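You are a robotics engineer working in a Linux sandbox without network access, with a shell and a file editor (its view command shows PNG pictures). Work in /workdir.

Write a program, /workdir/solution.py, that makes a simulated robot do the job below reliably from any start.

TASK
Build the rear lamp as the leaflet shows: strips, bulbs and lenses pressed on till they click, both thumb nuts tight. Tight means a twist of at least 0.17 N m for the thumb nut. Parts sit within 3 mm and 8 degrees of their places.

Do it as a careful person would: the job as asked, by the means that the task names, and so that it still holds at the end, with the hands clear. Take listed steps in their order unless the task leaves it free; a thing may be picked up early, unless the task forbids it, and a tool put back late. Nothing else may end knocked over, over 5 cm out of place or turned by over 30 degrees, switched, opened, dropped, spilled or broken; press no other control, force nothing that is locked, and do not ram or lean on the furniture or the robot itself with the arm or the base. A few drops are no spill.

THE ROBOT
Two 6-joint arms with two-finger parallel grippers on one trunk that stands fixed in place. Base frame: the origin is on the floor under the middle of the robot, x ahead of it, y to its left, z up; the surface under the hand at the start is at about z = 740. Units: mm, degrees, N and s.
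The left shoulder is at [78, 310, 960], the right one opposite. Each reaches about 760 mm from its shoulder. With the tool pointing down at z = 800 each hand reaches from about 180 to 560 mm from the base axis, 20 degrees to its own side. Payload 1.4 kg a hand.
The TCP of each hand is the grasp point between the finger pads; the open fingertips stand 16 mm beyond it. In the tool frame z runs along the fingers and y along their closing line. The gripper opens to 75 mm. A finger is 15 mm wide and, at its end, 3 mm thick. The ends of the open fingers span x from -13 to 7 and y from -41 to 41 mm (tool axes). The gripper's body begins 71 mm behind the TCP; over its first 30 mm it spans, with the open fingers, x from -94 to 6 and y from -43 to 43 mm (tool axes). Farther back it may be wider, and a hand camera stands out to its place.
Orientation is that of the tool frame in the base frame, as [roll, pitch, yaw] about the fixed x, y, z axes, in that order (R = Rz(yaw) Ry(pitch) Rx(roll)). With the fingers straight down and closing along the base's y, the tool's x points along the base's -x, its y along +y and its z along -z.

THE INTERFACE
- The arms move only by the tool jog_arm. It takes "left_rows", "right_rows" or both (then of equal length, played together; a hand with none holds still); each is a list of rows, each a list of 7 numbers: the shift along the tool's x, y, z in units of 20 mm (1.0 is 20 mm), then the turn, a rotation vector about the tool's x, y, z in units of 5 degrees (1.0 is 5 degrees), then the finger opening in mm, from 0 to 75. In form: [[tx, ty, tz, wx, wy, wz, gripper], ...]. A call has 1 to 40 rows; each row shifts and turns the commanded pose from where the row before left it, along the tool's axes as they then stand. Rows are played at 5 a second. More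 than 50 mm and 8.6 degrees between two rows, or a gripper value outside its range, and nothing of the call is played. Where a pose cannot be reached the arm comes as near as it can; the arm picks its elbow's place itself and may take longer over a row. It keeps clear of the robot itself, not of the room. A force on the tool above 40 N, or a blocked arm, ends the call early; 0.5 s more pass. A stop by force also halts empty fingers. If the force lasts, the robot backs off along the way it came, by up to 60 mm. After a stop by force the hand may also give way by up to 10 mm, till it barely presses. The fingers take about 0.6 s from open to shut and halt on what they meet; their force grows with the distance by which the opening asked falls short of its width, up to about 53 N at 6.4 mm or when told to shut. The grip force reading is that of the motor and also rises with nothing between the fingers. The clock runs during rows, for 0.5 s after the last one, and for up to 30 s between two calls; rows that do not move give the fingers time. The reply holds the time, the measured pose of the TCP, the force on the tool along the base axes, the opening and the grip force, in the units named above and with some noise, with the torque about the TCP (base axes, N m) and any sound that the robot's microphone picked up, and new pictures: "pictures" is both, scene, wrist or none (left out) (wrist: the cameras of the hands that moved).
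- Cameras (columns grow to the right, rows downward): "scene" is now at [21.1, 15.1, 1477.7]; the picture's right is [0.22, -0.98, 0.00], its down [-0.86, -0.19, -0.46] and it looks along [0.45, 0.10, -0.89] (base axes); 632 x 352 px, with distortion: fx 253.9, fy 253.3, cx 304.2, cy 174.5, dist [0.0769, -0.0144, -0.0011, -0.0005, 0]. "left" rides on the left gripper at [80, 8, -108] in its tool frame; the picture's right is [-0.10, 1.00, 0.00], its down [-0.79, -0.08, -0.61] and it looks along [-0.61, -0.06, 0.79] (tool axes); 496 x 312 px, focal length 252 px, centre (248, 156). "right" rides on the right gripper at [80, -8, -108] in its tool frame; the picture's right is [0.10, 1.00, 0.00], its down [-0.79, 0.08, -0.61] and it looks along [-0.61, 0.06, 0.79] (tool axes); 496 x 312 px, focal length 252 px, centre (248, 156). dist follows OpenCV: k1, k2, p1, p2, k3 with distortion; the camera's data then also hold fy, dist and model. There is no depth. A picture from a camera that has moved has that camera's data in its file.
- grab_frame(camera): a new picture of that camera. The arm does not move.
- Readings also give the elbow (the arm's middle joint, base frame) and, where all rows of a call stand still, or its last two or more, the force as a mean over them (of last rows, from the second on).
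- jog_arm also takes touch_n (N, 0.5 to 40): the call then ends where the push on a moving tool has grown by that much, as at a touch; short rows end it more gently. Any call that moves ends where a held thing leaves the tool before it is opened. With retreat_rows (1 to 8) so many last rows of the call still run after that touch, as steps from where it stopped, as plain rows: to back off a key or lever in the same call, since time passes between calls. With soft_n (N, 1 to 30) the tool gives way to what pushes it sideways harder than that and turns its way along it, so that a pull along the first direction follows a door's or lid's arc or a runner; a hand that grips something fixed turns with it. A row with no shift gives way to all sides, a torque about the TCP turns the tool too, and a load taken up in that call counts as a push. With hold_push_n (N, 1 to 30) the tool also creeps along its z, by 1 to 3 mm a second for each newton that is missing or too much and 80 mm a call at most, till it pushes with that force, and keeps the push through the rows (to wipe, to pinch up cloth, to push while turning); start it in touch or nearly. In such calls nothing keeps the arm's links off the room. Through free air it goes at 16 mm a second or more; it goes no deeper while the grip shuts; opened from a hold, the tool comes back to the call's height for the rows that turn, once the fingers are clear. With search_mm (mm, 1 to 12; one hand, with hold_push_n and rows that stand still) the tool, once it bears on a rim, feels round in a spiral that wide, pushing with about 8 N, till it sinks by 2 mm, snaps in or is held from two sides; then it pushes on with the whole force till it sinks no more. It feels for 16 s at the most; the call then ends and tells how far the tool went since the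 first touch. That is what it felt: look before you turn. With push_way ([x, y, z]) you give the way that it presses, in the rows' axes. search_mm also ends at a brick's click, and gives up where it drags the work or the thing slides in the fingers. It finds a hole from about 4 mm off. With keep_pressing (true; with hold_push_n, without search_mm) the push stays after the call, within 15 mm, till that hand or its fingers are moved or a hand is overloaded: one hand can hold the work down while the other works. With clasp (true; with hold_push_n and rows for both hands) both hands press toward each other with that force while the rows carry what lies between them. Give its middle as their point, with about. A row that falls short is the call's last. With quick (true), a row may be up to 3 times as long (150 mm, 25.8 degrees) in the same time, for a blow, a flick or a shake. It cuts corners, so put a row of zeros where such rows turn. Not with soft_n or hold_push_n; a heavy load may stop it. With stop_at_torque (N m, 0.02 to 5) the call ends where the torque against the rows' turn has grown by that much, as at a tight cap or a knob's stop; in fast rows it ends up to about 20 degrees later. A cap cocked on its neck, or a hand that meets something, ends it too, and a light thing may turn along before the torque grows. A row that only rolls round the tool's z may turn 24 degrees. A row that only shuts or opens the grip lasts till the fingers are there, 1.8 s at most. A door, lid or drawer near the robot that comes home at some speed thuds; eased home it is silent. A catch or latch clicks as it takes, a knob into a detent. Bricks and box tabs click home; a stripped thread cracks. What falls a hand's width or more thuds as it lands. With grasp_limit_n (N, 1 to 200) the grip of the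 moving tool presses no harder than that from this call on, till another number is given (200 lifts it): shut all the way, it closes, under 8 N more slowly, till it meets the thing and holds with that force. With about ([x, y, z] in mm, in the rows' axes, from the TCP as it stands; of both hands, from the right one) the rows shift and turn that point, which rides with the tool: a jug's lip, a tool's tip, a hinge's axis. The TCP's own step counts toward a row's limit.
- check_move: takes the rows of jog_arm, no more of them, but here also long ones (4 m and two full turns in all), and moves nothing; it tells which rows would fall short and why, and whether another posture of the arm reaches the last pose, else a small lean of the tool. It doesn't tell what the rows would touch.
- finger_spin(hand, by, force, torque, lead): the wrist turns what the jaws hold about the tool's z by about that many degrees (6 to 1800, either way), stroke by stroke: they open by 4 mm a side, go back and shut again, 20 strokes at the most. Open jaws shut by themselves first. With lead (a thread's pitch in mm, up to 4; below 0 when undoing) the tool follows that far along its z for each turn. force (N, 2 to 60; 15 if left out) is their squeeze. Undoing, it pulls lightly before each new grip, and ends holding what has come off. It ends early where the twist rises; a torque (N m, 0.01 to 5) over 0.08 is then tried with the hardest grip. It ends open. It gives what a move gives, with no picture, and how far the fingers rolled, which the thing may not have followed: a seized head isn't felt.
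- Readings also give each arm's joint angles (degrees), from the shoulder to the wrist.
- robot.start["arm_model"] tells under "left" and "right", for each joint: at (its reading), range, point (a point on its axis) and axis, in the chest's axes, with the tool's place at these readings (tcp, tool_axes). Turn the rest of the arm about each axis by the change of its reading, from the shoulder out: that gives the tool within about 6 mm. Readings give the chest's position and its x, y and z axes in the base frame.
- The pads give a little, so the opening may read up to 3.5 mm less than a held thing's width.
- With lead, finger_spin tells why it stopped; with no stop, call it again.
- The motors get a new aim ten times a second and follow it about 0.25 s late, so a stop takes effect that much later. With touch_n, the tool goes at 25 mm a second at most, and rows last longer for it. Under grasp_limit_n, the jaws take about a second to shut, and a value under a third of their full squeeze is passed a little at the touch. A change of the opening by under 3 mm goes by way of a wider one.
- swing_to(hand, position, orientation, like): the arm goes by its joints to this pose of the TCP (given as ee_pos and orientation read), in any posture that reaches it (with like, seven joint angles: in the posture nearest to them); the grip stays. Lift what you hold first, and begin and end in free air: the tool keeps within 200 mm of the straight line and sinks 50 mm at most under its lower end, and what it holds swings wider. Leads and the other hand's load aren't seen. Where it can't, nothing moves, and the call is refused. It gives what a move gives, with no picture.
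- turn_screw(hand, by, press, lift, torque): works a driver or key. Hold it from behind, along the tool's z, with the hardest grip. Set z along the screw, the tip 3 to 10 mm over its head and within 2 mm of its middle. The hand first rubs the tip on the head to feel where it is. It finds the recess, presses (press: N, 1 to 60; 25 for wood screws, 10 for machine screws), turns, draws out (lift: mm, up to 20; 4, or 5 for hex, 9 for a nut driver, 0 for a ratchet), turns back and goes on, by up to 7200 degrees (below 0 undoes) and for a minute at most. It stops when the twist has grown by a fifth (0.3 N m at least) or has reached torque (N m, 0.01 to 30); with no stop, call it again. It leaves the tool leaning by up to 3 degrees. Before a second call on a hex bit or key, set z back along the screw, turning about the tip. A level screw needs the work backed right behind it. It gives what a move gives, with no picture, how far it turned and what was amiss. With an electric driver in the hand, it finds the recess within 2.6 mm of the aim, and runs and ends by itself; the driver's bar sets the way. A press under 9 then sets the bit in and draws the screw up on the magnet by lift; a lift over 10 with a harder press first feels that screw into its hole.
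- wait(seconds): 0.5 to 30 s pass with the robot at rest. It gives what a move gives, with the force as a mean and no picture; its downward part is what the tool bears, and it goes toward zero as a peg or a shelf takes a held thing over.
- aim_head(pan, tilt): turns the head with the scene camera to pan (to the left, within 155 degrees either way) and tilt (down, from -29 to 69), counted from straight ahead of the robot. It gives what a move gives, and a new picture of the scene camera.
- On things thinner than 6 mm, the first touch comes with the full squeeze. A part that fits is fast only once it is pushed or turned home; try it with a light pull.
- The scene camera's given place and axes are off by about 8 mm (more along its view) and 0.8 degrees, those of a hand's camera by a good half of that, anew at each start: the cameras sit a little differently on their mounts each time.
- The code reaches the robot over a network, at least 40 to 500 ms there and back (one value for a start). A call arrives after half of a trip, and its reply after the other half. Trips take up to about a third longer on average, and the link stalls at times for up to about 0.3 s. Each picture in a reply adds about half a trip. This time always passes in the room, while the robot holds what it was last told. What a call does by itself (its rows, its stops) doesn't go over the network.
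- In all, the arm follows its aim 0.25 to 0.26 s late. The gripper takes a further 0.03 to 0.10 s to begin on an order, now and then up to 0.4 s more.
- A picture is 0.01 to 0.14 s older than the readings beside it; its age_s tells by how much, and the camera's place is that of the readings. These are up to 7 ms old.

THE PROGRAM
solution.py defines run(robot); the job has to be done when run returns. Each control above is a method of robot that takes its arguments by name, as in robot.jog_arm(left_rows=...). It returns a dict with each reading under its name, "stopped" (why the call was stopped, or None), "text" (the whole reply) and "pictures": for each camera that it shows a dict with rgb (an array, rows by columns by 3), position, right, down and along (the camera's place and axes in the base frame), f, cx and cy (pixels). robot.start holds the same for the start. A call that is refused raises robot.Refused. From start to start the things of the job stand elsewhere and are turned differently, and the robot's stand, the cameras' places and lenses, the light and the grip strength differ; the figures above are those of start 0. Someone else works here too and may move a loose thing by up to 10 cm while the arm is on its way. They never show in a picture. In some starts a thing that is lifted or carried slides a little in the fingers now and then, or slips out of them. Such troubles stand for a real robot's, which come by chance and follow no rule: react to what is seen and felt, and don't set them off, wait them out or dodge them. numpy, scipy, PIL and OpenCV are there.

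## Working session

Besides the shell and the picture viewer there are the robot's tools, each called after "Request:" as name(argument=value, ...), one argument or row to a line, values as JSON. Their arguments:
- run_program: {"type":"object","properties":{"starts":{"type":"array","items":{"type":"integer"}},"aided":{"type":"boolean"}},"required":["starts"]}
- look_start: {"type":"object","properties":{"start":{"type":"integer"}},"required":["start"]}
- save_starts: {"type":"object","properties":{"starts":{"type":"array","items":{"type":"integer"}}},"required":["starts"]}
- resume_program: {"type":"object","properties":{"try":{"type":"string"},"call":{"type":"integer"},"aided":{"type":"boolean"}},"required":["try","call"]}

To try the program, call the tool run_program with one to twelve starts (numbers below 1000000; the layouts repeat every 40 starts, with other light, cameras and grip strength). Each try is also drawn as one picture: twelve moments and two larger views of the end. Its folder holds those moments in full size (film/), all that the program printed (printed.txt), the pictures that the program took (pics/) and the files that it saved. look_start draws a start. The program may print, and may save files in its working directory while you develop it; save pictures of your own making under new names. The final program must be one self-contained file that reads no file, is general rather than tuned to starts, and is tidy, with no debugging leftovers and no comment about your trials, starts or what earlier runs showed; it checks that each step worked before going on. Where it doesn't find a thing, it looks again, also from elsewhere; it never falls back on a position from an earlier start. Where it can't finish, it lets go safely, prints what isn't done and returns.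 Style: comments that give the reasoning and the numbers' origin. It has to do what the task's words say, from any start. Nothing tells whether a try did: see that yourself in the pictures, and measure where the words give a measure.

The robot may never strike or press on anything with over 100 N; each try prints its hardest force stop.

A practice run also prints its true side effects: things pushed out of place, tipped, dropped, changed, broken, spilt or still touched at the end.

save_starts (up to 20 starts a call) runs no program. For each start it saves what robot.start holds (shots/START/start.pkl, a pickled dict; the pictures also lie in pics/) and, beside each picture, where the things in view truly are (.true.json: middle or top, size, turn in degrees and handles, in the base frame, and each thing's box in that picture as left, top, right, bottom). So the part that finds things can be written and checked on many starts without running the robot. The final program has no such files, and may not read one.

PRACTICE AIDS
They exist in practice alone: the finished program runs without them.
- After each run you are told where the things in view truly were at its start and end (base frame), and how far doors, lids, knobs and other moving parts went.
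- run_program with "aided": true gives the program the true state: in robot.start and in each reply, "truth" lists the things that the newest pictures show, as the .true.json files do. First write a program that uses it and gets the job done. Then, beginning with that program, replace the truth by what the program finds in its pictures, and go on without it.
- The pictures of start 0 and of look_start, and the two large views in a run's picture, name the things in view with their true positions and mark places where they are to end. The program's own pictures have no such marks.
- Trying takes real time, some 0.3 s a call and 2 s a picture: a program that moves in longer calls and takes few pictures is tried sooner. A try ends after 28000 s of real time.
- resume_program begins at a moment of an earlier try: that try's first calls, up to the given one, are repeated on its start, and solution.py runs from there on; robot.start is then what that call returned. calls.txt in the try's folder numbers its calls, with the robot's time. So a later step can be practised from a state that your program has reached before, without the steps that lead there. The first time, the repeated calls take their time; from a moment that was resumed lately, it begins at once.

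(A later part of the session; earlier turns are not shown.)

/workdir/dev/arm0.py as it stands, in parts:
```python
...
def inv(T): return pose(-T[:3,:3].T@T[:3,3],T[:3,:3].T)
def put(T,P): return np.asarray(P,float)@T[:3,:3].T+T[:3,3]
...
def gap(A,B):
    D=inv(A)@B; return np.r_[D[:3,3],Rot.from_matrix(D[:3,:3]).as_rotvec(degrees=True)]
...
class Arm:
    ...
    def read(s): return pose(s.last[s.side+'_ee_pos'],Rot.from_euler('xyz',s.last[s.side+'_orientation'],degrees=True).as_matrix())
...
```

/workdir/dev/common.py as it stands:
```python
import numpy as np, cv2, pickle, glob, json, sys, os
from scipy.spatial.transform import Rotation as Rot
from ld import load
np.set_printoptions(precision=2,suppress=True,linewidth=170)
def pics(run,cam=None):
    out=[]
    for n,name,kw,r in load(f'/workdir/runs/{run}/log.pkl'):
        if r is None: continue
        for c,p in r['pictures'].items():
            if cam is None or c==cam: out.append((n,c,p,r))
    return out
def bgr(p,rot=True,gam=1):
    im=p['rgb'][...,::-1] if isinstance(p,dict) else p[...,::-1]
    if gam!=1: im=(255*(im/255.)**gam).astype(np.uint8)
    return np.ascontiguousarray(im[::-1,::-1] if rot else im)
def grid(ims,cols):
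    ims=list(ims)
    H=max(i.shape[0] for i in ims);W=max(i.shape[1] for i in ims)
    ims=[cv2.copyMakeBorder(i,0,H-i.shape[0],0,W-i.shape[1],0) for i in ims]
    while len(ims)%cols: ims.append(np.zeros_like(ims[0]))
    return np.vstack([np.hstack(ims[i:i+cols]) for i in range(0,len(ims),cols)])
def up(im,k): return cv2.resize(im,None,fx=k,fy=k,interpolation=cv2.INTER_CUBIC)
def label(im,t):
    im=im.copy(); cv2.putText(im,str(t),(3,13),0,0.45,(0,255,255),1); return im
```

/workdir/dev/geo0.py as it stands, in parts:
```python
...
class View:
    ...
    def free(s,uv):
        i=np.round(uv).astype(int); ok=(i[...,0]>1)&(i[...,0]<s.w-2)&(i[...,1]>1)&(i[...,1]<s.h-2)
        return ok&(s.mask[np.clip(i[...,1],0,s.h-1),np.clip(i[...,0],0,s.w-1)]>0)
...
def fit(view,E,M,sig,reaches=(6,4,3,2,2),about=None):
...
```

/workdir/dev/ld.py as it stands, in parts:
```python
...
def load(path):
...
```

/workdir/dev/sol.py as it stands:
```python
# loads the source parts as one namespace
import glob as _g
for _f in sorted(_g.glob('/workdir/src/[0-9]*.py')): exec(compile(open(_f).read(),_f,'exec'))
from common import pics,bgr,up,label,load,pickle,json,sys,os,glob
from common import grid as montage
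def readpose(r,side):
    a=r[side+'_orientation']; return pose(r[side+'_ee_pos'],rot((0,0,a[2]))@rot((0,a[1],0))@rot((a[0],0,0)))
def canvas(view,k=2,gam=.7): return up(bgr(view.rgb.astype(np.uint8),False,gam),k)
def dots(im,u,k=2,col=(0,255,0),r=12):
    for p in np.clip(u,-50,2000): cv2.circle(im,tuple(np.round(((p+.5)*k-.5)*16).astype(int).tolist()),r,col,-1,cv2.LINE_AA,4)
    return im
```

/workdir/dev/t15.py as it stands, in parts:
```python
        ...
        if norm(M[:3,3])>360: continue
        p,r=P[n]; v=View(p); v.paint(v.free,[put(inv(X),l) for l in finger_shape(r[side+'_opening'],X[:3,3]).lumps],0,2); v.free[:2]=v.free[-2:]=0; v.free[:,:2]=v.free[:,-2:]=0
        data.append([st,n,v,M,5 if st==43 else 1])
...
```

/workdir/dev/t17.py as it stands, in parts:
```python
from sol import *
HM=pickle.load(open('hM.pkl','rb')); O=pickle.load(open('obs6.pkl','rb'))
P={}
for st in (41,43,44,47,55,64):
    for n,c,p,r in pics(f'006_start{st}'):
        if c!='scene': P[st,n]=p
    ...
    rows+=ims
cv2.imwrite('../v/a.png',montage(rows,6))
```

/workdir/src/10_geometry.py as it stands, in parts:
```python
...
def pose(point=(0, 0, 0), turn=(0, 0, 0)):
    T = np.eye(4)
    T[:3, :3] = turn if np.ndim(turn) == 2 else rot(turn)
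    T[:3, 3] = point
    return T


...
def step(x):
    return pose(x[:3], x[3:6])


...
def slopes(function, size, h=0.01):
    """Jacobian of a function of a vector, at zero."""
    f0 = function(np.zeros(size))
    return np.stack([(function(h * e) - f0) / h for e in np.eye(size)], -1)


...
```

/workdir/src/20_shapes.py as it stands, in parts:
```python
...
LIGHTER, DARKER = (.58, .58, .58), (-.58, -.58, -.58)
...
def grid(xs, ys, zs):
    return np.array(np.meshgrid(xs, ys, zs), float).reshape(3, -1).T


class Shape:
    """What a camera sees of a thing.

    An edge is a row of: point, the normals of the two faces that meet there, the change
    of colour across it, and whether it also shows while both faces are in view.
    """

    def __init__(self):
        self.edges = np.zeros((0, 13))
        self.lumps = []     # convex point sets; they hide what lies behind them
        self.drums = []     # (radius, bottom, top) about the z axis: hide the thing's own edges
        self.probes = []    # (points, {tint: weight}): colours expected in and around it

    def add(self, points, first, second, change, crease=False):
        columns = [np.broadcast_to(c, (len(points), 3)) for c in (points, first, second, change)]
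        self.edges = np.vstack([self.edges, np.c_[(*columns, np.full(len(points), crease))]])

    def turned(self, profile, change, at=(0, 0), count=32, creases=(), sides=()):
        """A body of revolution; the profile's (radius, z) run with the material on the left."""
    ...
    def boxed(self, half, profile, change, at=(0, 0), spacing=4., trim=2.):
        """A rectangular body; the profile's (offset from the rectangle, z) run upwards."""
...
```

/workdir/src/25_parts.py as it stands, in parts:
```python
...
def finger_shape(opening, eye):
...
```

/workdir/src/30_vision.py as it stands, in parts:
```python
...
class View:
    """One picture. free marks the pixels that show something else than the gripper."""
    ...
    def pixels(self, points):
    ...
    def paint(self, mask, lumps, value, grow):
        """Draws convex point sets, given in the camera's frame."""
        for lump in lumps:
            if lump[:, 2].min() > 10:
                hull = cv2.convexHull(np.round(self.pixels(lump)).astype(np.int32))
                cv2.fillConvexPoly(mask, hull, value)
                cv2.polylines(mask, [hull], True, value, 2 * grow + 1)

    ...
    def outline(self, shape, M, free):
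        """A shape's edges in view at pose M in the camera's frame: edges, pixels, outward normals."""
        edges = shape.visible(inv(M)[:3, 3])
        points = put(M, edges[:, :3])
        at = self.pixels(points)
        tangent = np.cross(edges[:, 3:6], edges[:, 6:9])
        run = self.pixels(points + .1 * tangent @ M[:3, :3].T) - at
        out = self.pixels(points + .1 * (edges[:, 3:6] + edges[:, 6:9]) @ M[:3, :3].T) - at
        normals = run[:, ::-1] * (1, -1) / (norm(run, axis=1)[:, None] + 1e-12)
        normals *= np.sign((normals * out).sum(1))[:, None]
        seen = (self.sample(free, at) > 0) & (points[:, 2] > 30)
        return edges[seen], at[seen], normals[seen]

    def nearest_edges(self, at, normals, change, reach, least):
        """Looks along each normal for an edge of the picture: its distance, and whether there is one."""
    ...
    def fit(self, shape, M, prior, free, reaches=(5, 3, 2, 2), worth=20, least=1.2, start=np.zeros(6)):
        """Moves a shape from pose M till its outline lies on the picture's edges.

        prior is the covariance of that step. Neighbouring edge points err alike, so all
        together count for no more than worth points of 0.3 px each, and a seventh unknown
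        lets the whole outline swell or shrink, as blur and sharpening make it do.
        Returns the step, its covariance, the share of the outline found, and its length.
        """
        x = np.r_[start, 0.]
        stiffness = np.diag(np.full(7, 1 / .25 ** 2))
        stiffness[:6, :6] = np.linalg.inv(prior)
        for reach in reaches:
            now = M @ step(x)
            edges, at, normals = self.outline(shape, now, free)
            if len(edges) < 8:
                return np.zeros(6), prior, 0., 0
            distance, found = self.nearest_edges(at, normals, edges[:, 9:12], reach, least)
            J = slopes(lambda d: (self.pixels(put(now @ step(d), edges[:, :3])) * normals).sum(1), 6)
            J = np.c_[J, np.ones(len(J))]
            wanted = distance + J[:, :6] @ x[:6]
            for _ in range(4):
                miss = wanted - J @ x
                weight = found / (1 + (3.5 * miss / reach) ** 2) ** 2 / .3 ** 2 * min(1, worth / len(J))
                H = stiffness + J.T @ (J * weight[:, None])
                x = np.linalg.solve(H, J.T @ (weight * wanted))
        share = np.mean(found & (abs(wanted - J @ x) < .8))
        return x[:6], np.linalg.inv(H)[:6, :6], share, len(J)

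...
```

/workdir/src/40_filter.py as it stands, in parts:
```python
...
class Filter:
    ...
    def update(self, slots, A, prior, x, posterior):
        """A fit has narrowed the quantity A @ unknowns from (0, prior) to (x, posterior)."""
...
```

View /workdir/v/a.png

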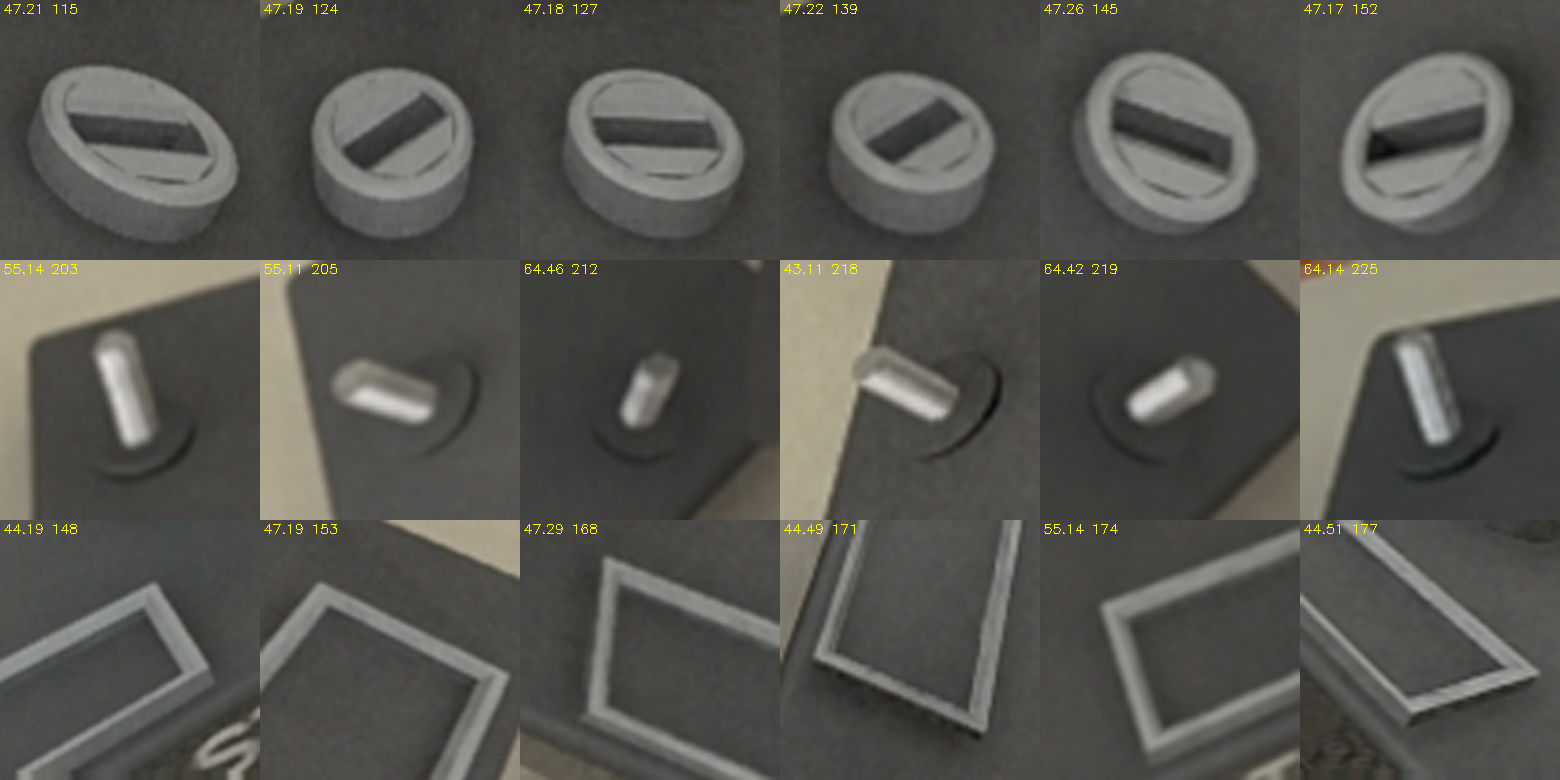

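```bash
cd /workdir && python - <<'E'
import re
s=open('src/20_shapes.py').read()
s=s.replace('''    An edge is a row of: point, the normals of the two faces that meet there, the change
    of colour across it, and whether it also shows while both faces are in view.
''','''    An edge is a row of: point, the normals of the two faces that meet there, the change
    of colour across it, whether it also shows while both faces are in view (then the
    second one counts as inside), and how far it can be trusted.
''')
s=s.replace("np.zeros((0, 13))","np.zeros((0, 14))")
s=s.replace('''    def add(self, points, first, second, change, crease=False):
        columns = [np.broadcast_to(c, (len(points), 3)) for c in (points, first, second, change)]
        self.edges = np.vstack([self.edges, np.c_[(*columns, np.full(len(points), crease))]])
''','''    def add(self, points, first, second, change, crease=False, trust=1.):
        columns = [np.broadcast_to(c, (len(points), 3)) for c in (points, first, second, change)]
        flags = np.broadcast_to((crease, trust), (len(points), 2))
        self.edges = np.vstack([self.edges, np.c_[(*columns, flags)]])
''')
open('src/20_shapes.py','w').write(s)
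s=open('src/30_vision.py').read()
s=s.replace('''        tangent = np.cross(edges[:, 3:6], edges[:, 6:9])
        run = self.pixels(points + .1 * tangent @ M[:3, :3].T) - at
        out = self.pixels(points + .1 * (edges[:, 3:6] + edges[:, 6:9]) @ M[:3, :3].T) - at
''','''        first, second = edges[:, 3:6], edges[:, 6:9]
        tangent = np.cross(first, second)
        facing = ((inv(M)[:3, 3] - edges[:, :3]) * second).sum(1)[:, None] > 0
        outward = np.where(facing, np.cross(second, tangent), np.cross(tangent, first))
        run, out = (self.pixels(points + .1 * d @ M[:3, :3].T) - at for d in (tangent, outward))
''')
s=s.replace('''                weight = found / (1 + (3.5 * miss / reach) ** 2) ** 2 / .3 ** 2 * min(1, worth / len(J))
''','''                weight = found * trust / (1 + (3.5 * miss / reach) ** 2) ** 2
''')
s=s.replace('''            wanted = distance + J[:, :6] @ x[:6]
''','''            wanted = distance + J[:, :6] @ x[:6]
            trust = edges[:, 13] * min(1, worth / len(J)) / .3 ** 2
''')
open('src/30_vision.py','w').write(s)
E
cd dev && cat > bundle.py <<'E'
from sol import *
def bundle(model,D,fixed,data,reaches,prior=None,verbose=True,least=1.2,swell=30):
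    """data rows: [tag,n,view,M,weight,(stiffness 6x6, M0)]"""
    names=list(D); D=np.array(list(D.values()),float); free=[j for j in range(len(D)) if names[j] not in fixed]
    def mk(D):
        s=model(**dict(zip(names,D))); s.edges=np.c_[s.edges,np.arange(len(s.edges))]; return s
    for it,reach in enumerate(reaches):
        S0=mk(D); dE=[]
        for j in free:
            E=mk(D+1e-4*np.eye(len(D))[j]).edges
            dE.append((E-S0.edges)[:,:3]*10 if E.shape==S0.edges.shape else (S0.edges-mk(D-1e-4*np.eye(len(D))[j]).edges)[:,:3]*10)
        S=np.eye(len(free))*1e-1; g=np.zeros(len(free)); st=[]; R=[]; shares=[]; sw=[]
        for d in data:
            v,M=d[2],d[3]; e,at,nr=v.outline(S0,M,v.free)
            if len(e)<8: st.append(None); shares.append(0); continue
            dist,ok=v.nearest_edges(at,nr,e[:,9:12],reach,least); i=e[:,14].astype(int)
            f=lambda M,P:(v.pixels(put(M,P))*nr).sum(1); f0=f(M,e[:,:3])
            A=np.c_[slopes(lambda x:f(M@step(x),e[:,:3]),6),np.ones(len(e))]; B=np.stack([(f(M,e[:,:3]+q[i])-f0)/1e-3 for q in dE],1); r=-dist
            w=ok/(1+(r/(reach/3))**2)**2*d[4]*e[:,13]; K=np.diag([1e-3]*6+[swell]); k=np.zeros(7)
            if len(d)>5: K[:6,:6]=d[5][0]; k[:6]=d[5][0]@gap(d[5][1],M)
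            AA=np.linalg.inv(A.T@(A*w[:,None])+K); AB=A.T@(B*w[:,None]); Ar=A.T@(w*r)+k
            S+=B.T@(B*w[:,None])-AB.T@AA@AB; g+=B.T@(w*r)-AB.T@AA@Ar; st.append((AA,AB,Ar)); R.append(r[ok]); shares.append(np.mean(ok&(abs(r)<.8)))
        dD=-np.linalg.solve(S,g); D[free]+=dD
        for d,s in zip(data,st):
            if s: x=-s[0]@(s[2]+s[1]@dD); d[3]=d[3]@step(x); sw.append(x[6])
        if verbose and (it==len(reaches)-1 or it==len(reaches)//2): print(round(np.median(np.abs(np.concatenate(R))),3),round(np.mean(shares),2),'swell',np.mean(sw).round(2),dict(zip(names,D.round(2).tolist())))
    return dict(zip(names,D)),np.array(shares)
E
cat > t18.py <<'E'
from bundle import *
np.set_printoptions(precision=2)
O=pickle.load(open('obs6.pkl','rb')); HM={(a,b):M for a,b,M in pickle.load(open('hM.pkl','rb'))}
D=dict(pitch=74,sv=16.4,sr=11.9,sh=10,sch=1.2,slw=2.7,slz=10,fu=100,fv=-42.4,fl=48.3,fw=15.4,fh=3.3,wall=2.5,hl=195,yf=-62,yb=62,bev=3,zf=-2,zb=1,zs=1,su=175,stv=16.4,str_=3,sth=26)
def model(pitch,sv,sr,sh,sch,slw,slz,fu,fv,fl,fw,fh,wall,hl,yf,yb,bev,zf,zb,zs,su,stv,str_,sth):
    deck=22.; s=Shape()
    s.boxed((195,62),[(-9,0),(0,0),(0,deck-bev),(-bev,deck),(-9,deck)],DARKER,spacing=7,trim=8); E=s.edges; E[:,0]*=hl/195; E[:,1]=E[:,1]*(yb-yf)/124+(yb+yf)/2
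    low=E[:,2]==0; E[low,2]=np.where(E[low,7]<-.5,zf,np.where(E[low,7]>.5,zb,zs)); E[:,13]=.1
    for k in range(4):
        u=(k-1.5)*pitch
        s.turned([(0,deck),(sr,deck),(sr,deck+sh-sch),(sr-sch,deck+sh),(0,deck+sh)],LIGHTER,(u,sv))
        for sg in (-1,1): s.add(grid(u+np.linspace(-6,6,6),[sv+sg*slw],[deck+slz]),(0,-sg,0),UP,LIGHTER,True)
    for sg in (-1,1):
        n=len(s.edges); s.boxed((48,15),[(-1,deck),(0,deck),(0,deck+fh),(-1,deck+fh)],LIGHTER); s.edges[n:,:2]=s.edges[n:,:2]*(fl/48,fw/15)+(sg*fu,fv)
        n=len(s.edges); s.boxed((45,12),[(1,deck+fh),(0,deck+fh),(0,deck),(1,deck)],LIGHTER); s.edges[n:,:2]=s.edges[n:,:2]*((fl-wall)/45,(fw-wall)/12)+(sg*fu,fv)
        n=len(s.edges); s.turned([(0,deck+3),(str_,deck+3),(str_,deck+sth),(0,deck+sth)],LIGHTER,(sg*su,stv),12,sides=[1]); s.edges[n:,13]=.3
    return s
data=[]
for (st,side),(tr,X,obs) in O.items():
    P={n:(p,r) for n,c,p,r in pics(f'006_start{st}',side)}
    for n,q,lev,M,post,sh in obs:
        if (st,n) not in HM: continue
        p,r=P[n]; v=View(p); v.paint(v.free,[put(inv(X),l) for l in finger_shape(r[side+'_opening'],X[:3,3]).lumps],0,2); v.free[:2]=v.free[-2:]=0; v.free[:,:2]=v.free[:,-2:]=0
        data.append([st,n,v,HM[st,n],5 if st==43 else 1])
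D,sh=bundle(model,D,['pitch','sv'],data,(4,4,3,3,3,3,2,2,2,2,2,2,2,2)); print(sh.round(1))
pickle.dump([(d[0],d[1],d[3]) for d in data],open('hM2.pkl','wb'))
ims=[dots(canvas(d[2],1.9),d[2].outline(model(**D),d[3],d[2].free)[1],1.9,r=9) for d in data if (d[0],d[1]) in ((43,13),(43,11),(55,14),(47,19))]
cv2.imwrite('../v/a.png',montage(ims,2))
E
OMP_NUM_THREADS=1 python t18.py
```

```text
0.26 0.8 swell 0.04 {'pitch': 74.0, 'sv': 16.4, 'sr': 11.9, 'sh': 9.02, 'sch': 0.27, 'slw': 2.74, 'slz': 7.96, 'fu': 100.06, 'fv': -42.43, 'fl': 48.4, 'fw': 15.31, 'fh': 2.59, 'wall': 2.32, 'hl': 193.95, 'yf': -61.3, 'yb': 60.35, 'bev': 2.74, 'zf': -3.7, 'zb': 0.0, 'zs': -1.18, 'su': 174.66, 'stv': 16.29, 'str_': 2.64, 'sth': 22.86}
0.241 0.8 swell 0.04 {'pitch': 74.0, 'sv': 16.4, 'sr': 11.88, 'sh': 9.08, 'sch': 0.24, 'slw': 2.74, 'slz': 8.03, 'fu': 100.07, 'fv': -42.43, 'fl': 48.43, 'fw': 15.25, 'fh': 2.66, 'wall': 2.28, 'hl': 193.84, 'yf': -61.33, 'yb': 60.19, 'bev': 2.43, 'zf': -3.73, 'zb': -0.05, 'zs': -1.1, 'su': 174.62, 'stv': 16.3, 'str_': 2.61, 'sth': 22.84}
[0.9 0.9 0.8 0.9 0.8 0.8 0.6 0.7 0.8 0.8 0.6 0.7 0.8 0.7 0.7 0.8 0.5 0.7 0.6 0.9 0.9 0.9 0.9 0.8 0.9 0.8 0.8 0.8 0.7 0.8 0.8 0.8 0.8 0.9 0.8 0.8 0.9 0.7 0.8 0.9 0.6 0.8
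 0.8 0.7 0.8 0.9 0.8 0.9 0.8 0.9 0.8 0.8 0.8 0.9 0.9 0.9 0.9 0.8 0.8 0.8 0.8 0.7 0.8 0.8 0.8 0.8 0.8 0.8]
```

View /workdir/v/a.png

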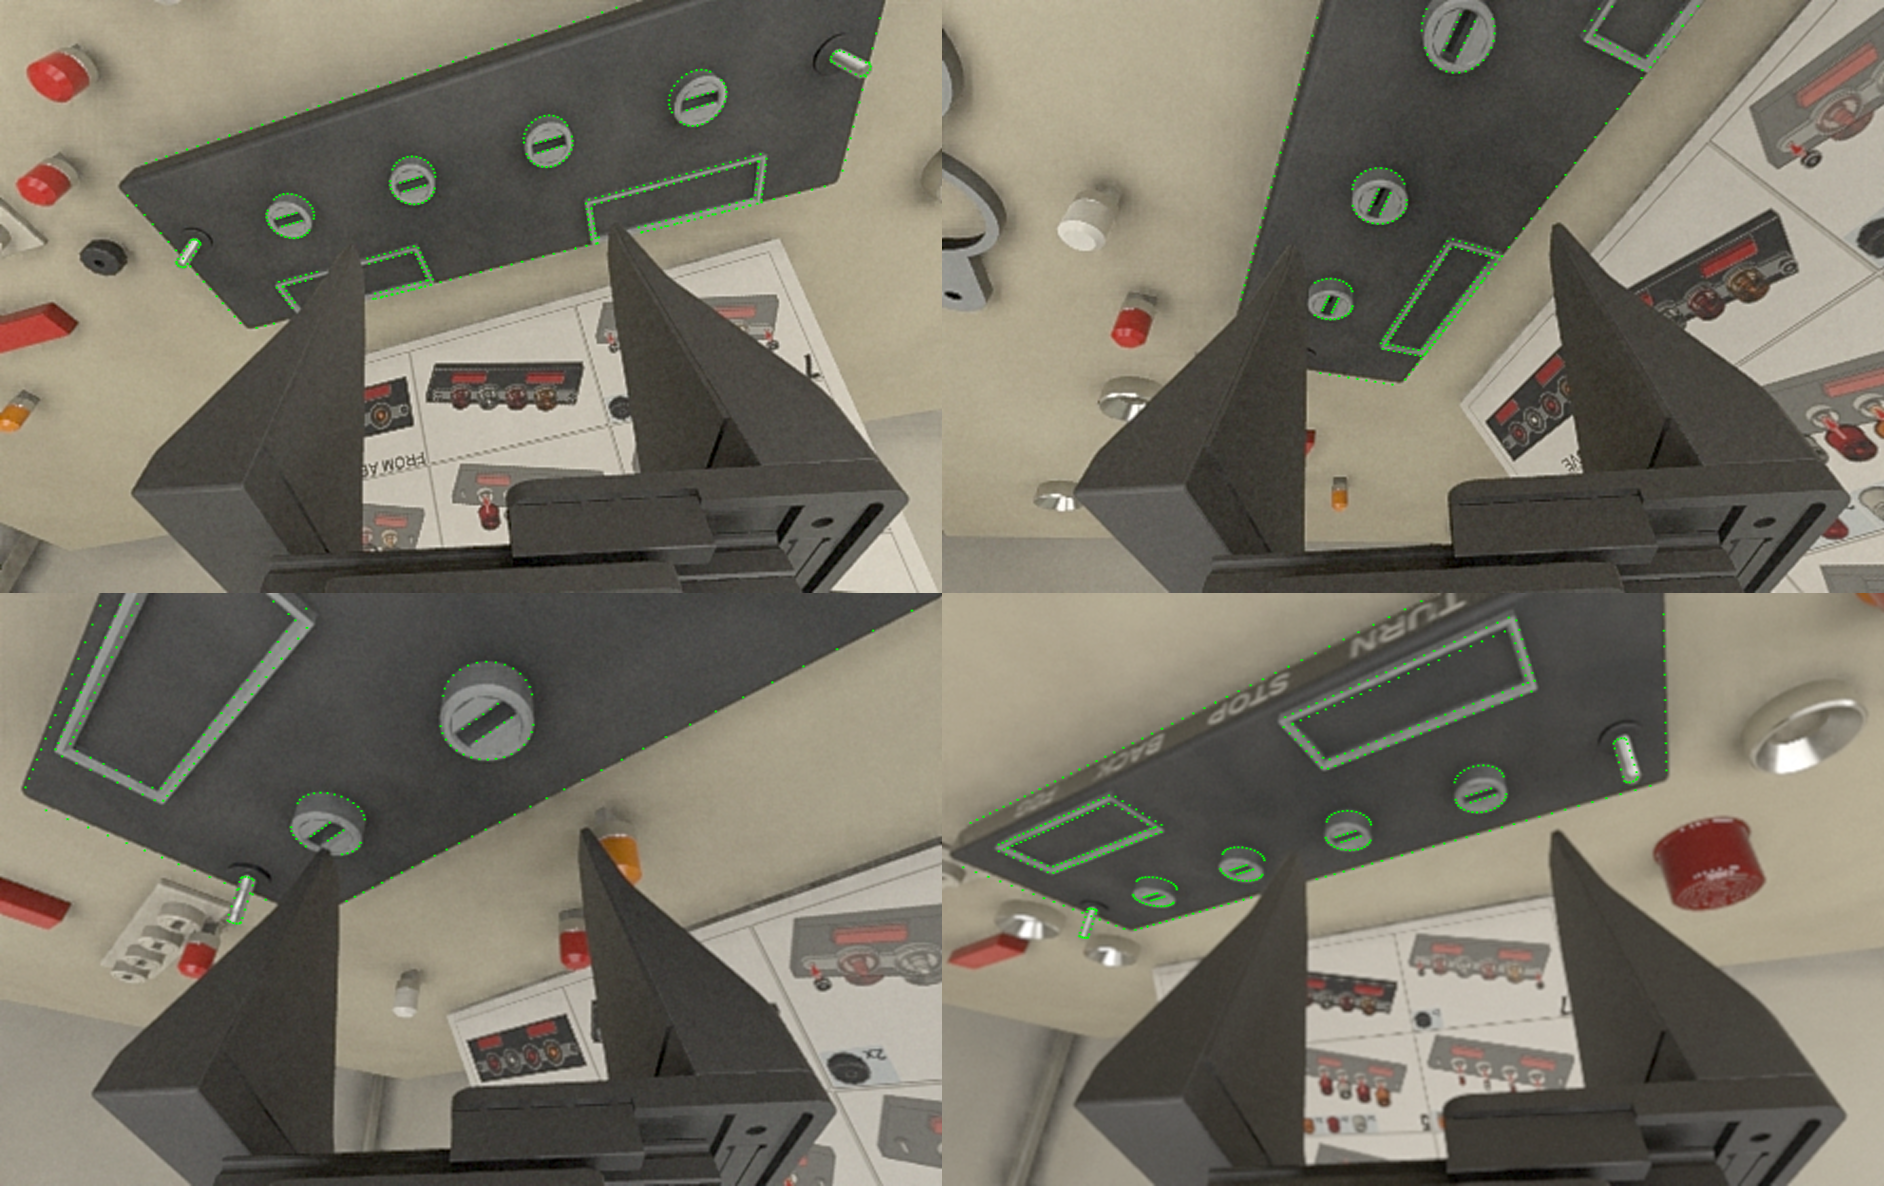

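```bash
cd /workdir/dev && python - <<'E'
s=open('t18.py').read()
s=s[:s.index("D,sh=bundle")]
open('t18h.py','w').write(s)
E
cat > t19.py <<'E'
exec(open('t18h.py').read())
import copy
rng=np.random.default_rng(0)
D.update(sh=9,sch=.5,slz=8,fh=3,wall=2.3,sth=23,hl=194.5,zf=-3,zb=-2,zs=-2,yf=-62,yb=61,fv=-43.6,fw=15.3,fl=48.3)
for rnd in range(2):
    S=model(**D)
    for d in data:
        v=d[2]; best=None
        for k in range(14):
            x0=rng.normal(size=6)*(k>0)*[1,1,1,.8,.8,.4]; eye=inv(d[3])[:3,3]
            x,P,sh,n=v.fit(S,d[3],np.diag([100]*3+[9]*3),v.free,(4,3,2,2),200,start=x0)
            if best is None or sh>best[0]: best=sh,x
        d[3]=d[3]@step(best[1])
    D,sh=bundle(model,D,['pitch','sv'],data,(3,3,2,2,2,2)); print(sh.round(1))
pickle.dump([(d[0],d[1],d[3]) for d in data],open('hM2.pkl','wb'))
ims=[dots(canvas(d[2],1.9),d[2].outline(model(**D),d[3],d[2].free)[1],1.9,r=9) for d in data if (d[0],d[1]) in ((43,13),(43,11),(55,14),(47,19))]
cv2.imwrite('../v/a.png',montage(ims,2))
E
OMP_NUM_THREADS=1 python t19.py
```

```text
0.264 0.79 swell 0.04 {'pitch': 74.0, 'sv': 16.4, 'sr': 11.9, 'sh': 9.03, 'sch': 0.26, 'slw': 2.75, 'slz': 7.96, 'fu': 100.05, 'fv': -42.62, 'fl': 48.33, 'fw': 15.28, 'fh': 2.75, 'wall': 2.22, 'hl': 195.22, 'yf': -61.12, 'yb': 62.34, 'bev': 4.98, 'zf': -3.91, 'zb': 1.35, 'zs': 0.48, 'su': 174.77, 'stv': 16.45, 'str_': 2.68, 'sth': 23.04}
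0.257 0.79 swell 0.04 {'pitch': 74.0, 'sv': 16.4, 'sr': 11.89, 'sh': 9.08, 'sch': 0.26, 'slw': 2.76, 'slz': 8.0, 'fu': 100.05, 'fv': -42.62, 'fl': 48.32, 'fw': 15.24, 'fh': 2.77, 'wall': 2.17, 'hl': 195.28, 'yf': -60.96, 'yb': 62.44, 'bev': 5.11, 'zf': -4.14, 'zb': 1.56, 'zs': 0.61, 'su': 174.76, 'stv': 16.42, 'str_': 2.63, 'sth': 23.02}
[0.9 0.9 0.8 0.9 0.7 0.8 0.6 0.8 0.7 0.7 0.6 0.7 0.8 0.7 0.7 0.8 0.6 0.8 0.7 0.9 0.9 0.8 0.9 0.8 0.8 0.8 0.8 0.8 0.7 0.8 0.8 0.8 0.8 0.8 0.8 0.8 0.9 0.6 0.7 0.9 0.7 0.8
 0.8 0.7 0.8 0.7 0.8 0.9 0.8 0.9 0.8 0.8 0.8 0.9 0.9 0.8 0.9 0.8 0.8 0.8 0.8 0.7 0.8 0.8 0.7 0.8 0.8 0.8]
0.256 0.79 swell 0.04 {'pitch': 74.0, 'sv': 16.4, 'sr': 11.88, 'sh': 9.1, 'sch': 0.27, 'slw': 2.76, 'slz': 8.01, 'fu': 100.05, 'fv': -42.6, 'fl': 48.32, 'fw': 15.19, 'fh': 2.75, 'wall': 2.1, 'hl': 195.16, 'yf': -60.52, 'yb': 62.34, 'bev': 4.97, 'zf': -4.7, 'zb': 1.78, 'zs': 0.72, 'su': 174.64, 'stv': 16.33, 'str_': 2.57, 'sth': 22.85}
0.247 0.79 swell 0.05 {'pitch': 74.0, 'sv': 16.4, 'sr': 11.88, 'sh': 9.12, 'sch': 0.26, 'slw': 2.76, 'slz': 8.03, 'fu': 100.06, 'fv': -42.63, 'fl': 48.31, 'fw': 15.14, 'fh': 2.79, 'wall': 2.05, 'hl': 195.12, 'yf': -60.43, 'yb': 62.28, 'bev': 4.85, 'zf': -4.83, 'zb': 1.83, 'zs': 0.78, 'su': 174.62, 'stv': 16.32, 'str_': 2.57, 'sth': 22.86}
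[0.8 0.9 0.8 0.9 0.8 0.8 0.7 0.8 0.7 0.7 0.7 0.7 0.8 0.7 0.8 0.8 0.5 0.8 0.7 0.8 0.9 0.8 0.9 0.8 0.8 0.9 0.8 0.8 0.7 0.8 0.8 0.8 0.8 0.8 0.8 0.8 0.9 0.7 0.7 0.9 0.7 0.8
 0.8 0.7 0.8 0.7 0.8 0.8 0.9 0.9 0.8 0.8 0.9 0.9 0.8 0.8 0.8 0.8 0.8 0.8 0.8 0.7 0.8 0.8 0.7 0.8 0.8 0.7]
```

```bash
cd /workdir/dev && cat > t20.py <<'E'
exec(open('t18h.py').read())
HM={(a,b):M for a,b,M in pickle.load(open('hM2.pkl','rb'))}
D={'pitch': 74.0, 'sv': 16.4, 'sr': 11.88, 'sh': 9.12, 'sch': 0.26, 'slw': 2.76, 'slz': 8.03, 'fu': 100.06, 'fv': -42.63, 'fl': 48.31, 'fw': 15.14, 'fh': 2.79, 'wall': 2.05, 'hl': 195.12, 'yf': -60.43, 'yb': 62.28, 'bev': 4.85, 'zf': -4.83, 'zb': 1.83, 'zs': 0.78, 'su': 174.62, 'stv': 16.32, 'str_': 2.57, 'sth': 22.86}
S=model(**D); ims=[]
for key,box in (((47,19),(0,20,130,130)),((55,14),(150,0,330,110)),((43,11),(60,80,240,190)),((44,14),(220,30,400,140))):
    d=[d for d in data if (d[0],d[1])==key][0]; k=5
    im=dots(canvas(d[2],k),d[2].outline(S,HM[key],d[2].free)[1],k,r=20); x0,y0,x1,y1=[b*k for b in box]
    ims.append(im[y0:y0+550,x0:x0+900])
cv2.imwrite('../v/a.png',montage(ims,2))
E
OMP_NUM_THREADS=1 python t20.py && echo ok
```

```text
ok
```

View /workdir/v/a.png

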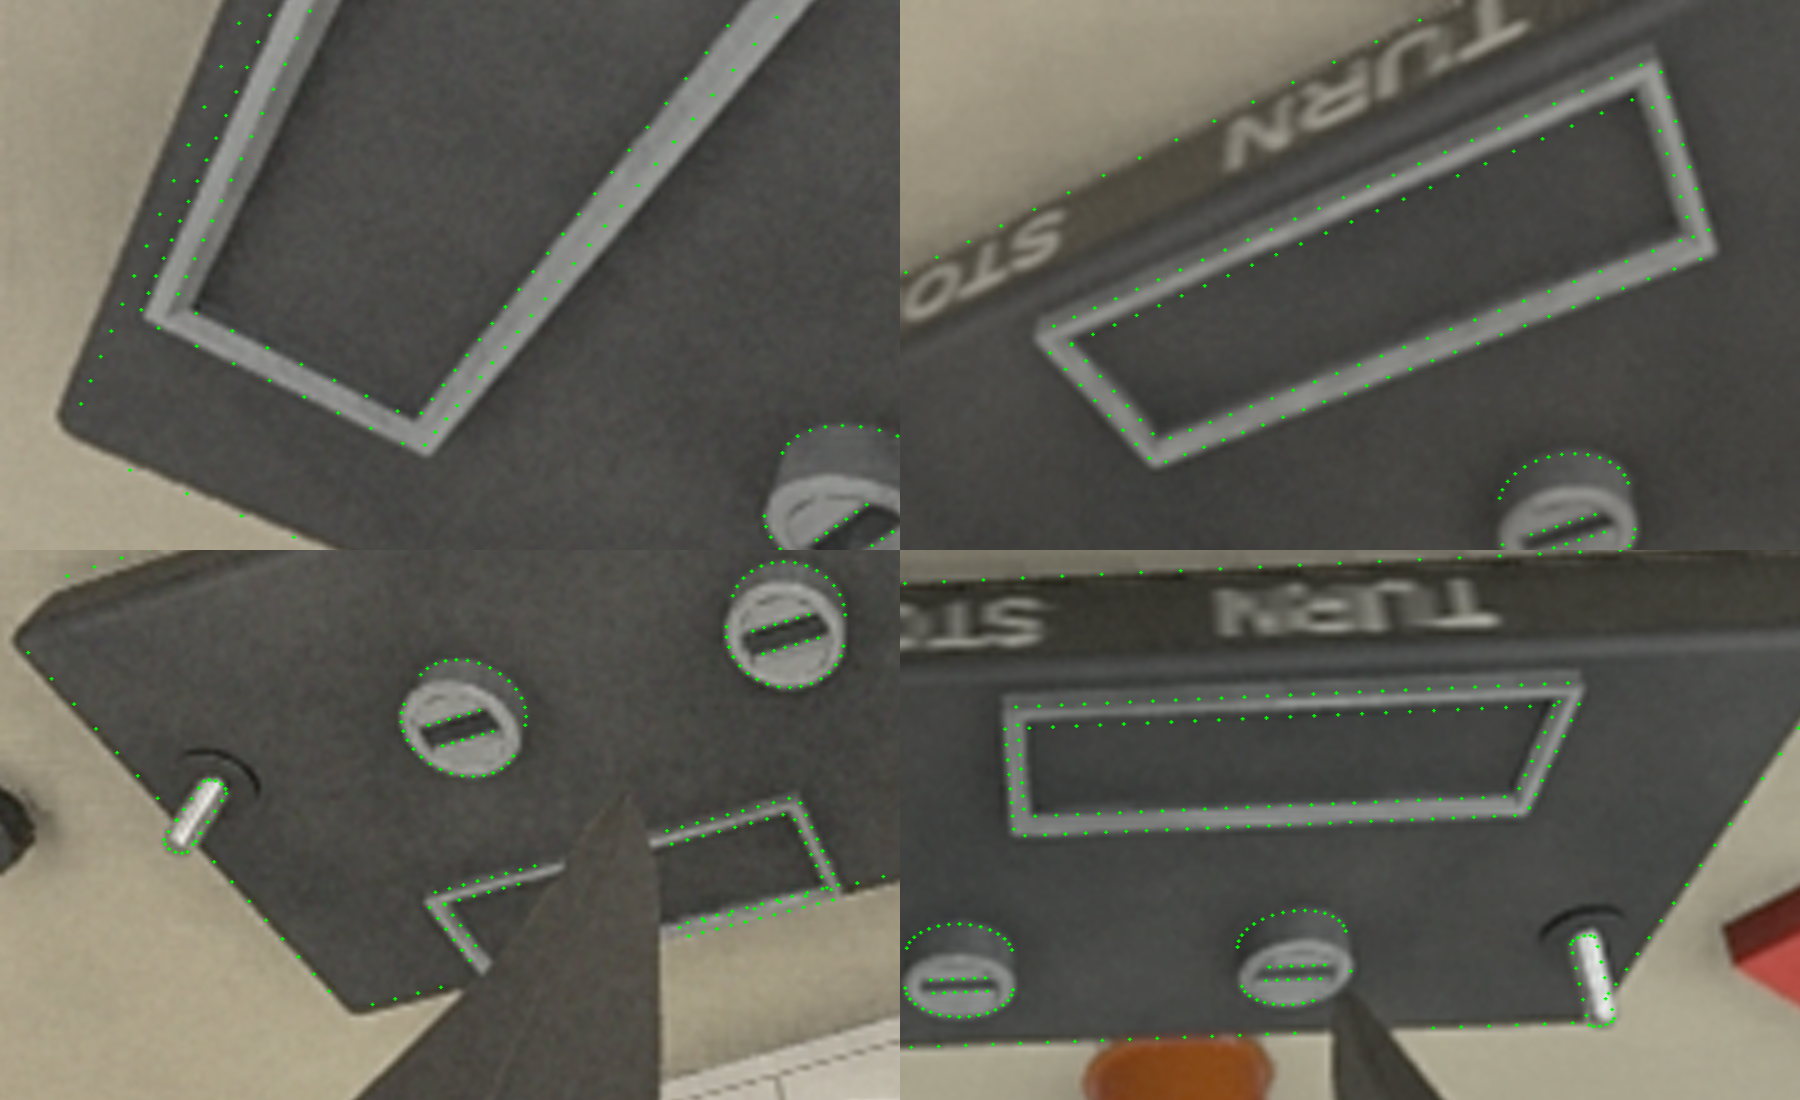

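```bash
cd /workdir/dev && python - <<'E'
s=open('t18h.py').read()
a=s.index("D=dict"); b=s.index("data=[]")
s=s[:a]+'''D=dict(pitch=74,sv=17.5,sr=11.9,sh=9,sch=.5,slw=2.7,slz=8,fu=100,fv=-42.5,fl=48.3,fw=15.4,fh=3,wall=2.3,hl=195,yf=-62,yb=62,bev=2,zf=0,zb=0,zs=0,su=175,stv=17.5,str_=3,sth=23,cr=11.2)
def model(pitch,sv,sr,sh,sch,slw,slz,fu,fv,fl,fw,fh,wall,hl,yf,yb,bev,zf,zb,zs,su,stv,str_,sth,cr):
    deck=22.; s=Shape()
    s.boxed((195,62),[(-9,0),(0,0),(0,deck-bev),(-bev,deck),(-9,deck)],DARKER,spacing=7,trim=8); E=s.edges; E[:,0]*=hl/195; E[:,1]=E[:,1]*(yb-yf)/124+(yb+yf)/2
    low=E[:,2]==0; E[low,2]=np.where(E[low,7]<-.5,zf,np.where(E[low,7]>.5,zb,zs)); E[:,13]=.1
    for k in range(4):
        u=(k-1.5)*pitch; n=len(s.edges)
        s.turned([(0,deck),(sr,deck),(sr,deck+sh-sch),(sr-sch,deck+sh),(0,deck+sh)],LIGHTER,(u,sv)); s.edges[n:n+32,13]=.3
        for sg in (-1,1): s.add(grid(u+np.linspace(-6,6,6),[sv+sg*slw],[deck+slz]),(0,-sg,0),UP,LIGHTER,True)
    for sg in (-1,1):
        n=len(s.edges); s.boxed((48,15),[(0,deck),(0,deck+fh),(-1,deck+fh)],LIGHTER); s.edges[n:,:2]=s.edges[n:,:2]*(fl/48,fw/15)+(sg*fu,fv)
        n=len(s.edges); s.boxed((45,12),[(1,deck+fh),(0,deck+fh),(0,deck)],LIGHTER); s.edges[n:,:2]=s.edges[n:,:2]*((fl-wall)/45,(fw-wall)/12)+(sg*fu,fv)
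        n=len(s.edges); s.turned([(0,deck+3),(str_,deck+3),(str_,deck+sth),(0,deck+sth)],LIGHTER,(sg*su,stv),12,sides=[1]); s.edges[n:,13]=.3
    return s
'''+s[b:]
open('t18h.py','w').write(s)
E
cat > t19.py <<'E'
exec(open('t18h.py').read())
rng=np.random.default_rng(0)
for d in data: d[3]=d[3]@pose((0,-1.1,0))
for rnd in range(2):
    S=model(**D)
    for d in data:
        v=d[2]; best=None
        for k in range(10):
            x0=rng.normal(size=6)*(k>0)*[1,1,1,.8,.8,.4]
            x,P,sh,n=v.fit(S,d[3],np.diag([100]*3+[9]*3),v.free,(4,3,2,2),200,start=x0)
            if best is None or sh>best[0]: best=sh,x
        d[3]=d[3]@step(best[1])
    D,sh=bundle(model,D,['pitch','sv'],data,(4,4,3,3,3,2,2,2,2,2)); print(sh.round(1))
pickle.dump([(d[0],d[1],d[3]) for d in data],open('hM2.pkl','wb'))
S=model(**D); ims=[]
for key,box in (((47,19),(0,20,130,130)),((55,14),(150,0,330,110)),((43,11),(60,80,240,190)),((44,14),(220,30,400,140))):
    d=[d for d in data if (d[0],d[1])==key][0]; k=5
    im=dots(canvas(d[2],k),d[2].outline(S,d[3],d[2].free)[1],k,r=20); x0,y0,x1,y1=[b*k for b in box]
    ims.append(im[y0:y0+550,x0:x0+900])
cv2.imwrite('../v/a.png',montage(ims,2))
E
OMP_NUM_THREADS=1 python t19.py
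```

```text
0.165 0.86 swell 0.02 {'pitch': 74.0, 'sv': 17.5, 'sr': 11.78, 'sh': 9.75, 'sch': 0.34, 'slw': 2.71, 'slz': 8.51, 'fu': 99.99, 'fv': -41.44, 'fl': 48.71, 'fw': 15.75, 'fh': 4.47, 'wall': 2.59, 'hl': 194.27, 'yf': -61.6, 'yb': 60.33, 'bev': 2.26, 'zf': 0.16, 'zb': -0.89, 'zs': 1.58, 'su': 174.91, 'stv': 17.38, 'str_': 2.4, 'sth': 23.32, 'cr': 11.2}
0.16 0.86 swell 0.02 {'pitch': 74.0, 'sv': 17.5, 'sr': 11.79, 'sh': 9.74, 'sch': 0.35, 'slw': 2.71, 'slz': 8.5, 'fu': 99.99, 'fv': -41.45, 'fl': 48.73, 'fw': 15.76, 'fh': 4.49, 'wall': 2.61, 'hl': 194.29, 'yf': -61.66, 'yb': 60.34, 'bev': 2.29, 'zf': 0.25, 'zb': -0.91, 'zs': 1.68, 'su': 174.89, 'stv': 17.35, 'str_': 2.37, 'sth': 23.24, 'cr': 11.2}
[0.9 0.9 0.8 0.9 0.9 0.9 0.8 0.9 0.8 0.8 0.8 0.8 0.9 0.7 0.9 0.8 0.7 0.8 0.8 0.9 0.9 0.9 0.9 0.9 0.9 0.9 0.8 0.8 0.9 0.9 0.8 0.9 0.8 0.9 0.9 0.9 0.9 0.9 0.8 0.9 0.9 0.9
 0.9 0.8 0.9 1.  0.9 0.9 0.9 0.8 0.8 0.9 0.9 0.9 0.9 0.9 0.9 0.9 0.9 0.9 0.8 0.8 0.9 0.8 0.9 0.8 0.9 0.9]
0.167 0.86 swell 0.02 {'pitch': 74.0, 'sv': 17.5, 'sr': 11.78, 'sh': 9.76, 'sch': 0.33, 'slw': 2.71, 'slz': 8.53, 'fu': 99.98, 'fv': -41.43, 'fl': 48.71, 'fw': 15.75, 'fh': 4.49, 'wall': 2.59, 'hl': 194.3, 'yf': -61.56, 'yb': 60.39, 'bev': 2.32, 'zf': 0.13, 'zb': -0.84, 'zs': 1.34, 'su': 174.73, 'stv': 17.18, 'str_': 2.13, 'sth': 23.09, 'cr': 11.2}
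0.16 0.86 swell 0.02 {'pitch': 74.0, 'sv': 17.5, 'sr': 11.79, 'sh': 9.75, 'sch': 0.36, 'slw': 2.71, 'slz': 8.51, 'fu': 99.99, 'fv': -41.45, 'fl': 48.72, 'fw': 15.76, 'fh': 4.5, 'wall': 2.61, 'hl': 194.34, 'yf': -61.65, 'yb': 60.41, 'bev': 2.36, 'zf': 0.27, 'zb': -0.86, 'zs': 1.47, 'su': 174.67, 'stv': 17.16, 'str_': 2.14, 'sth': 23.06, 'cr': 11.2}
[0.9 0.9 0.8 0.9 0.9 0.9 0.8 0.9 0.7 0.8 0.8 0.8 0.9 0.7 0.9 0.8 0.6 0.8 0.8 0.9 0.9 0.9 0.9 0.9 0.9 0.9 0.8 0.8 0.9 0.9 0.9 0.8 0.8 1.  0.9 0.9 0.9 0.9 0.8 0.9 0.9 0.9
 0.8 0.8 0.9 1.  0.9 0.9 0.9 0.8 0.8 0.9 0.9 0.9 0.9 0.9 1.  0.9 0.9 0.9 0.8 0.9 0.9 0.8 0.9 0.8 0.9 0.9]
```

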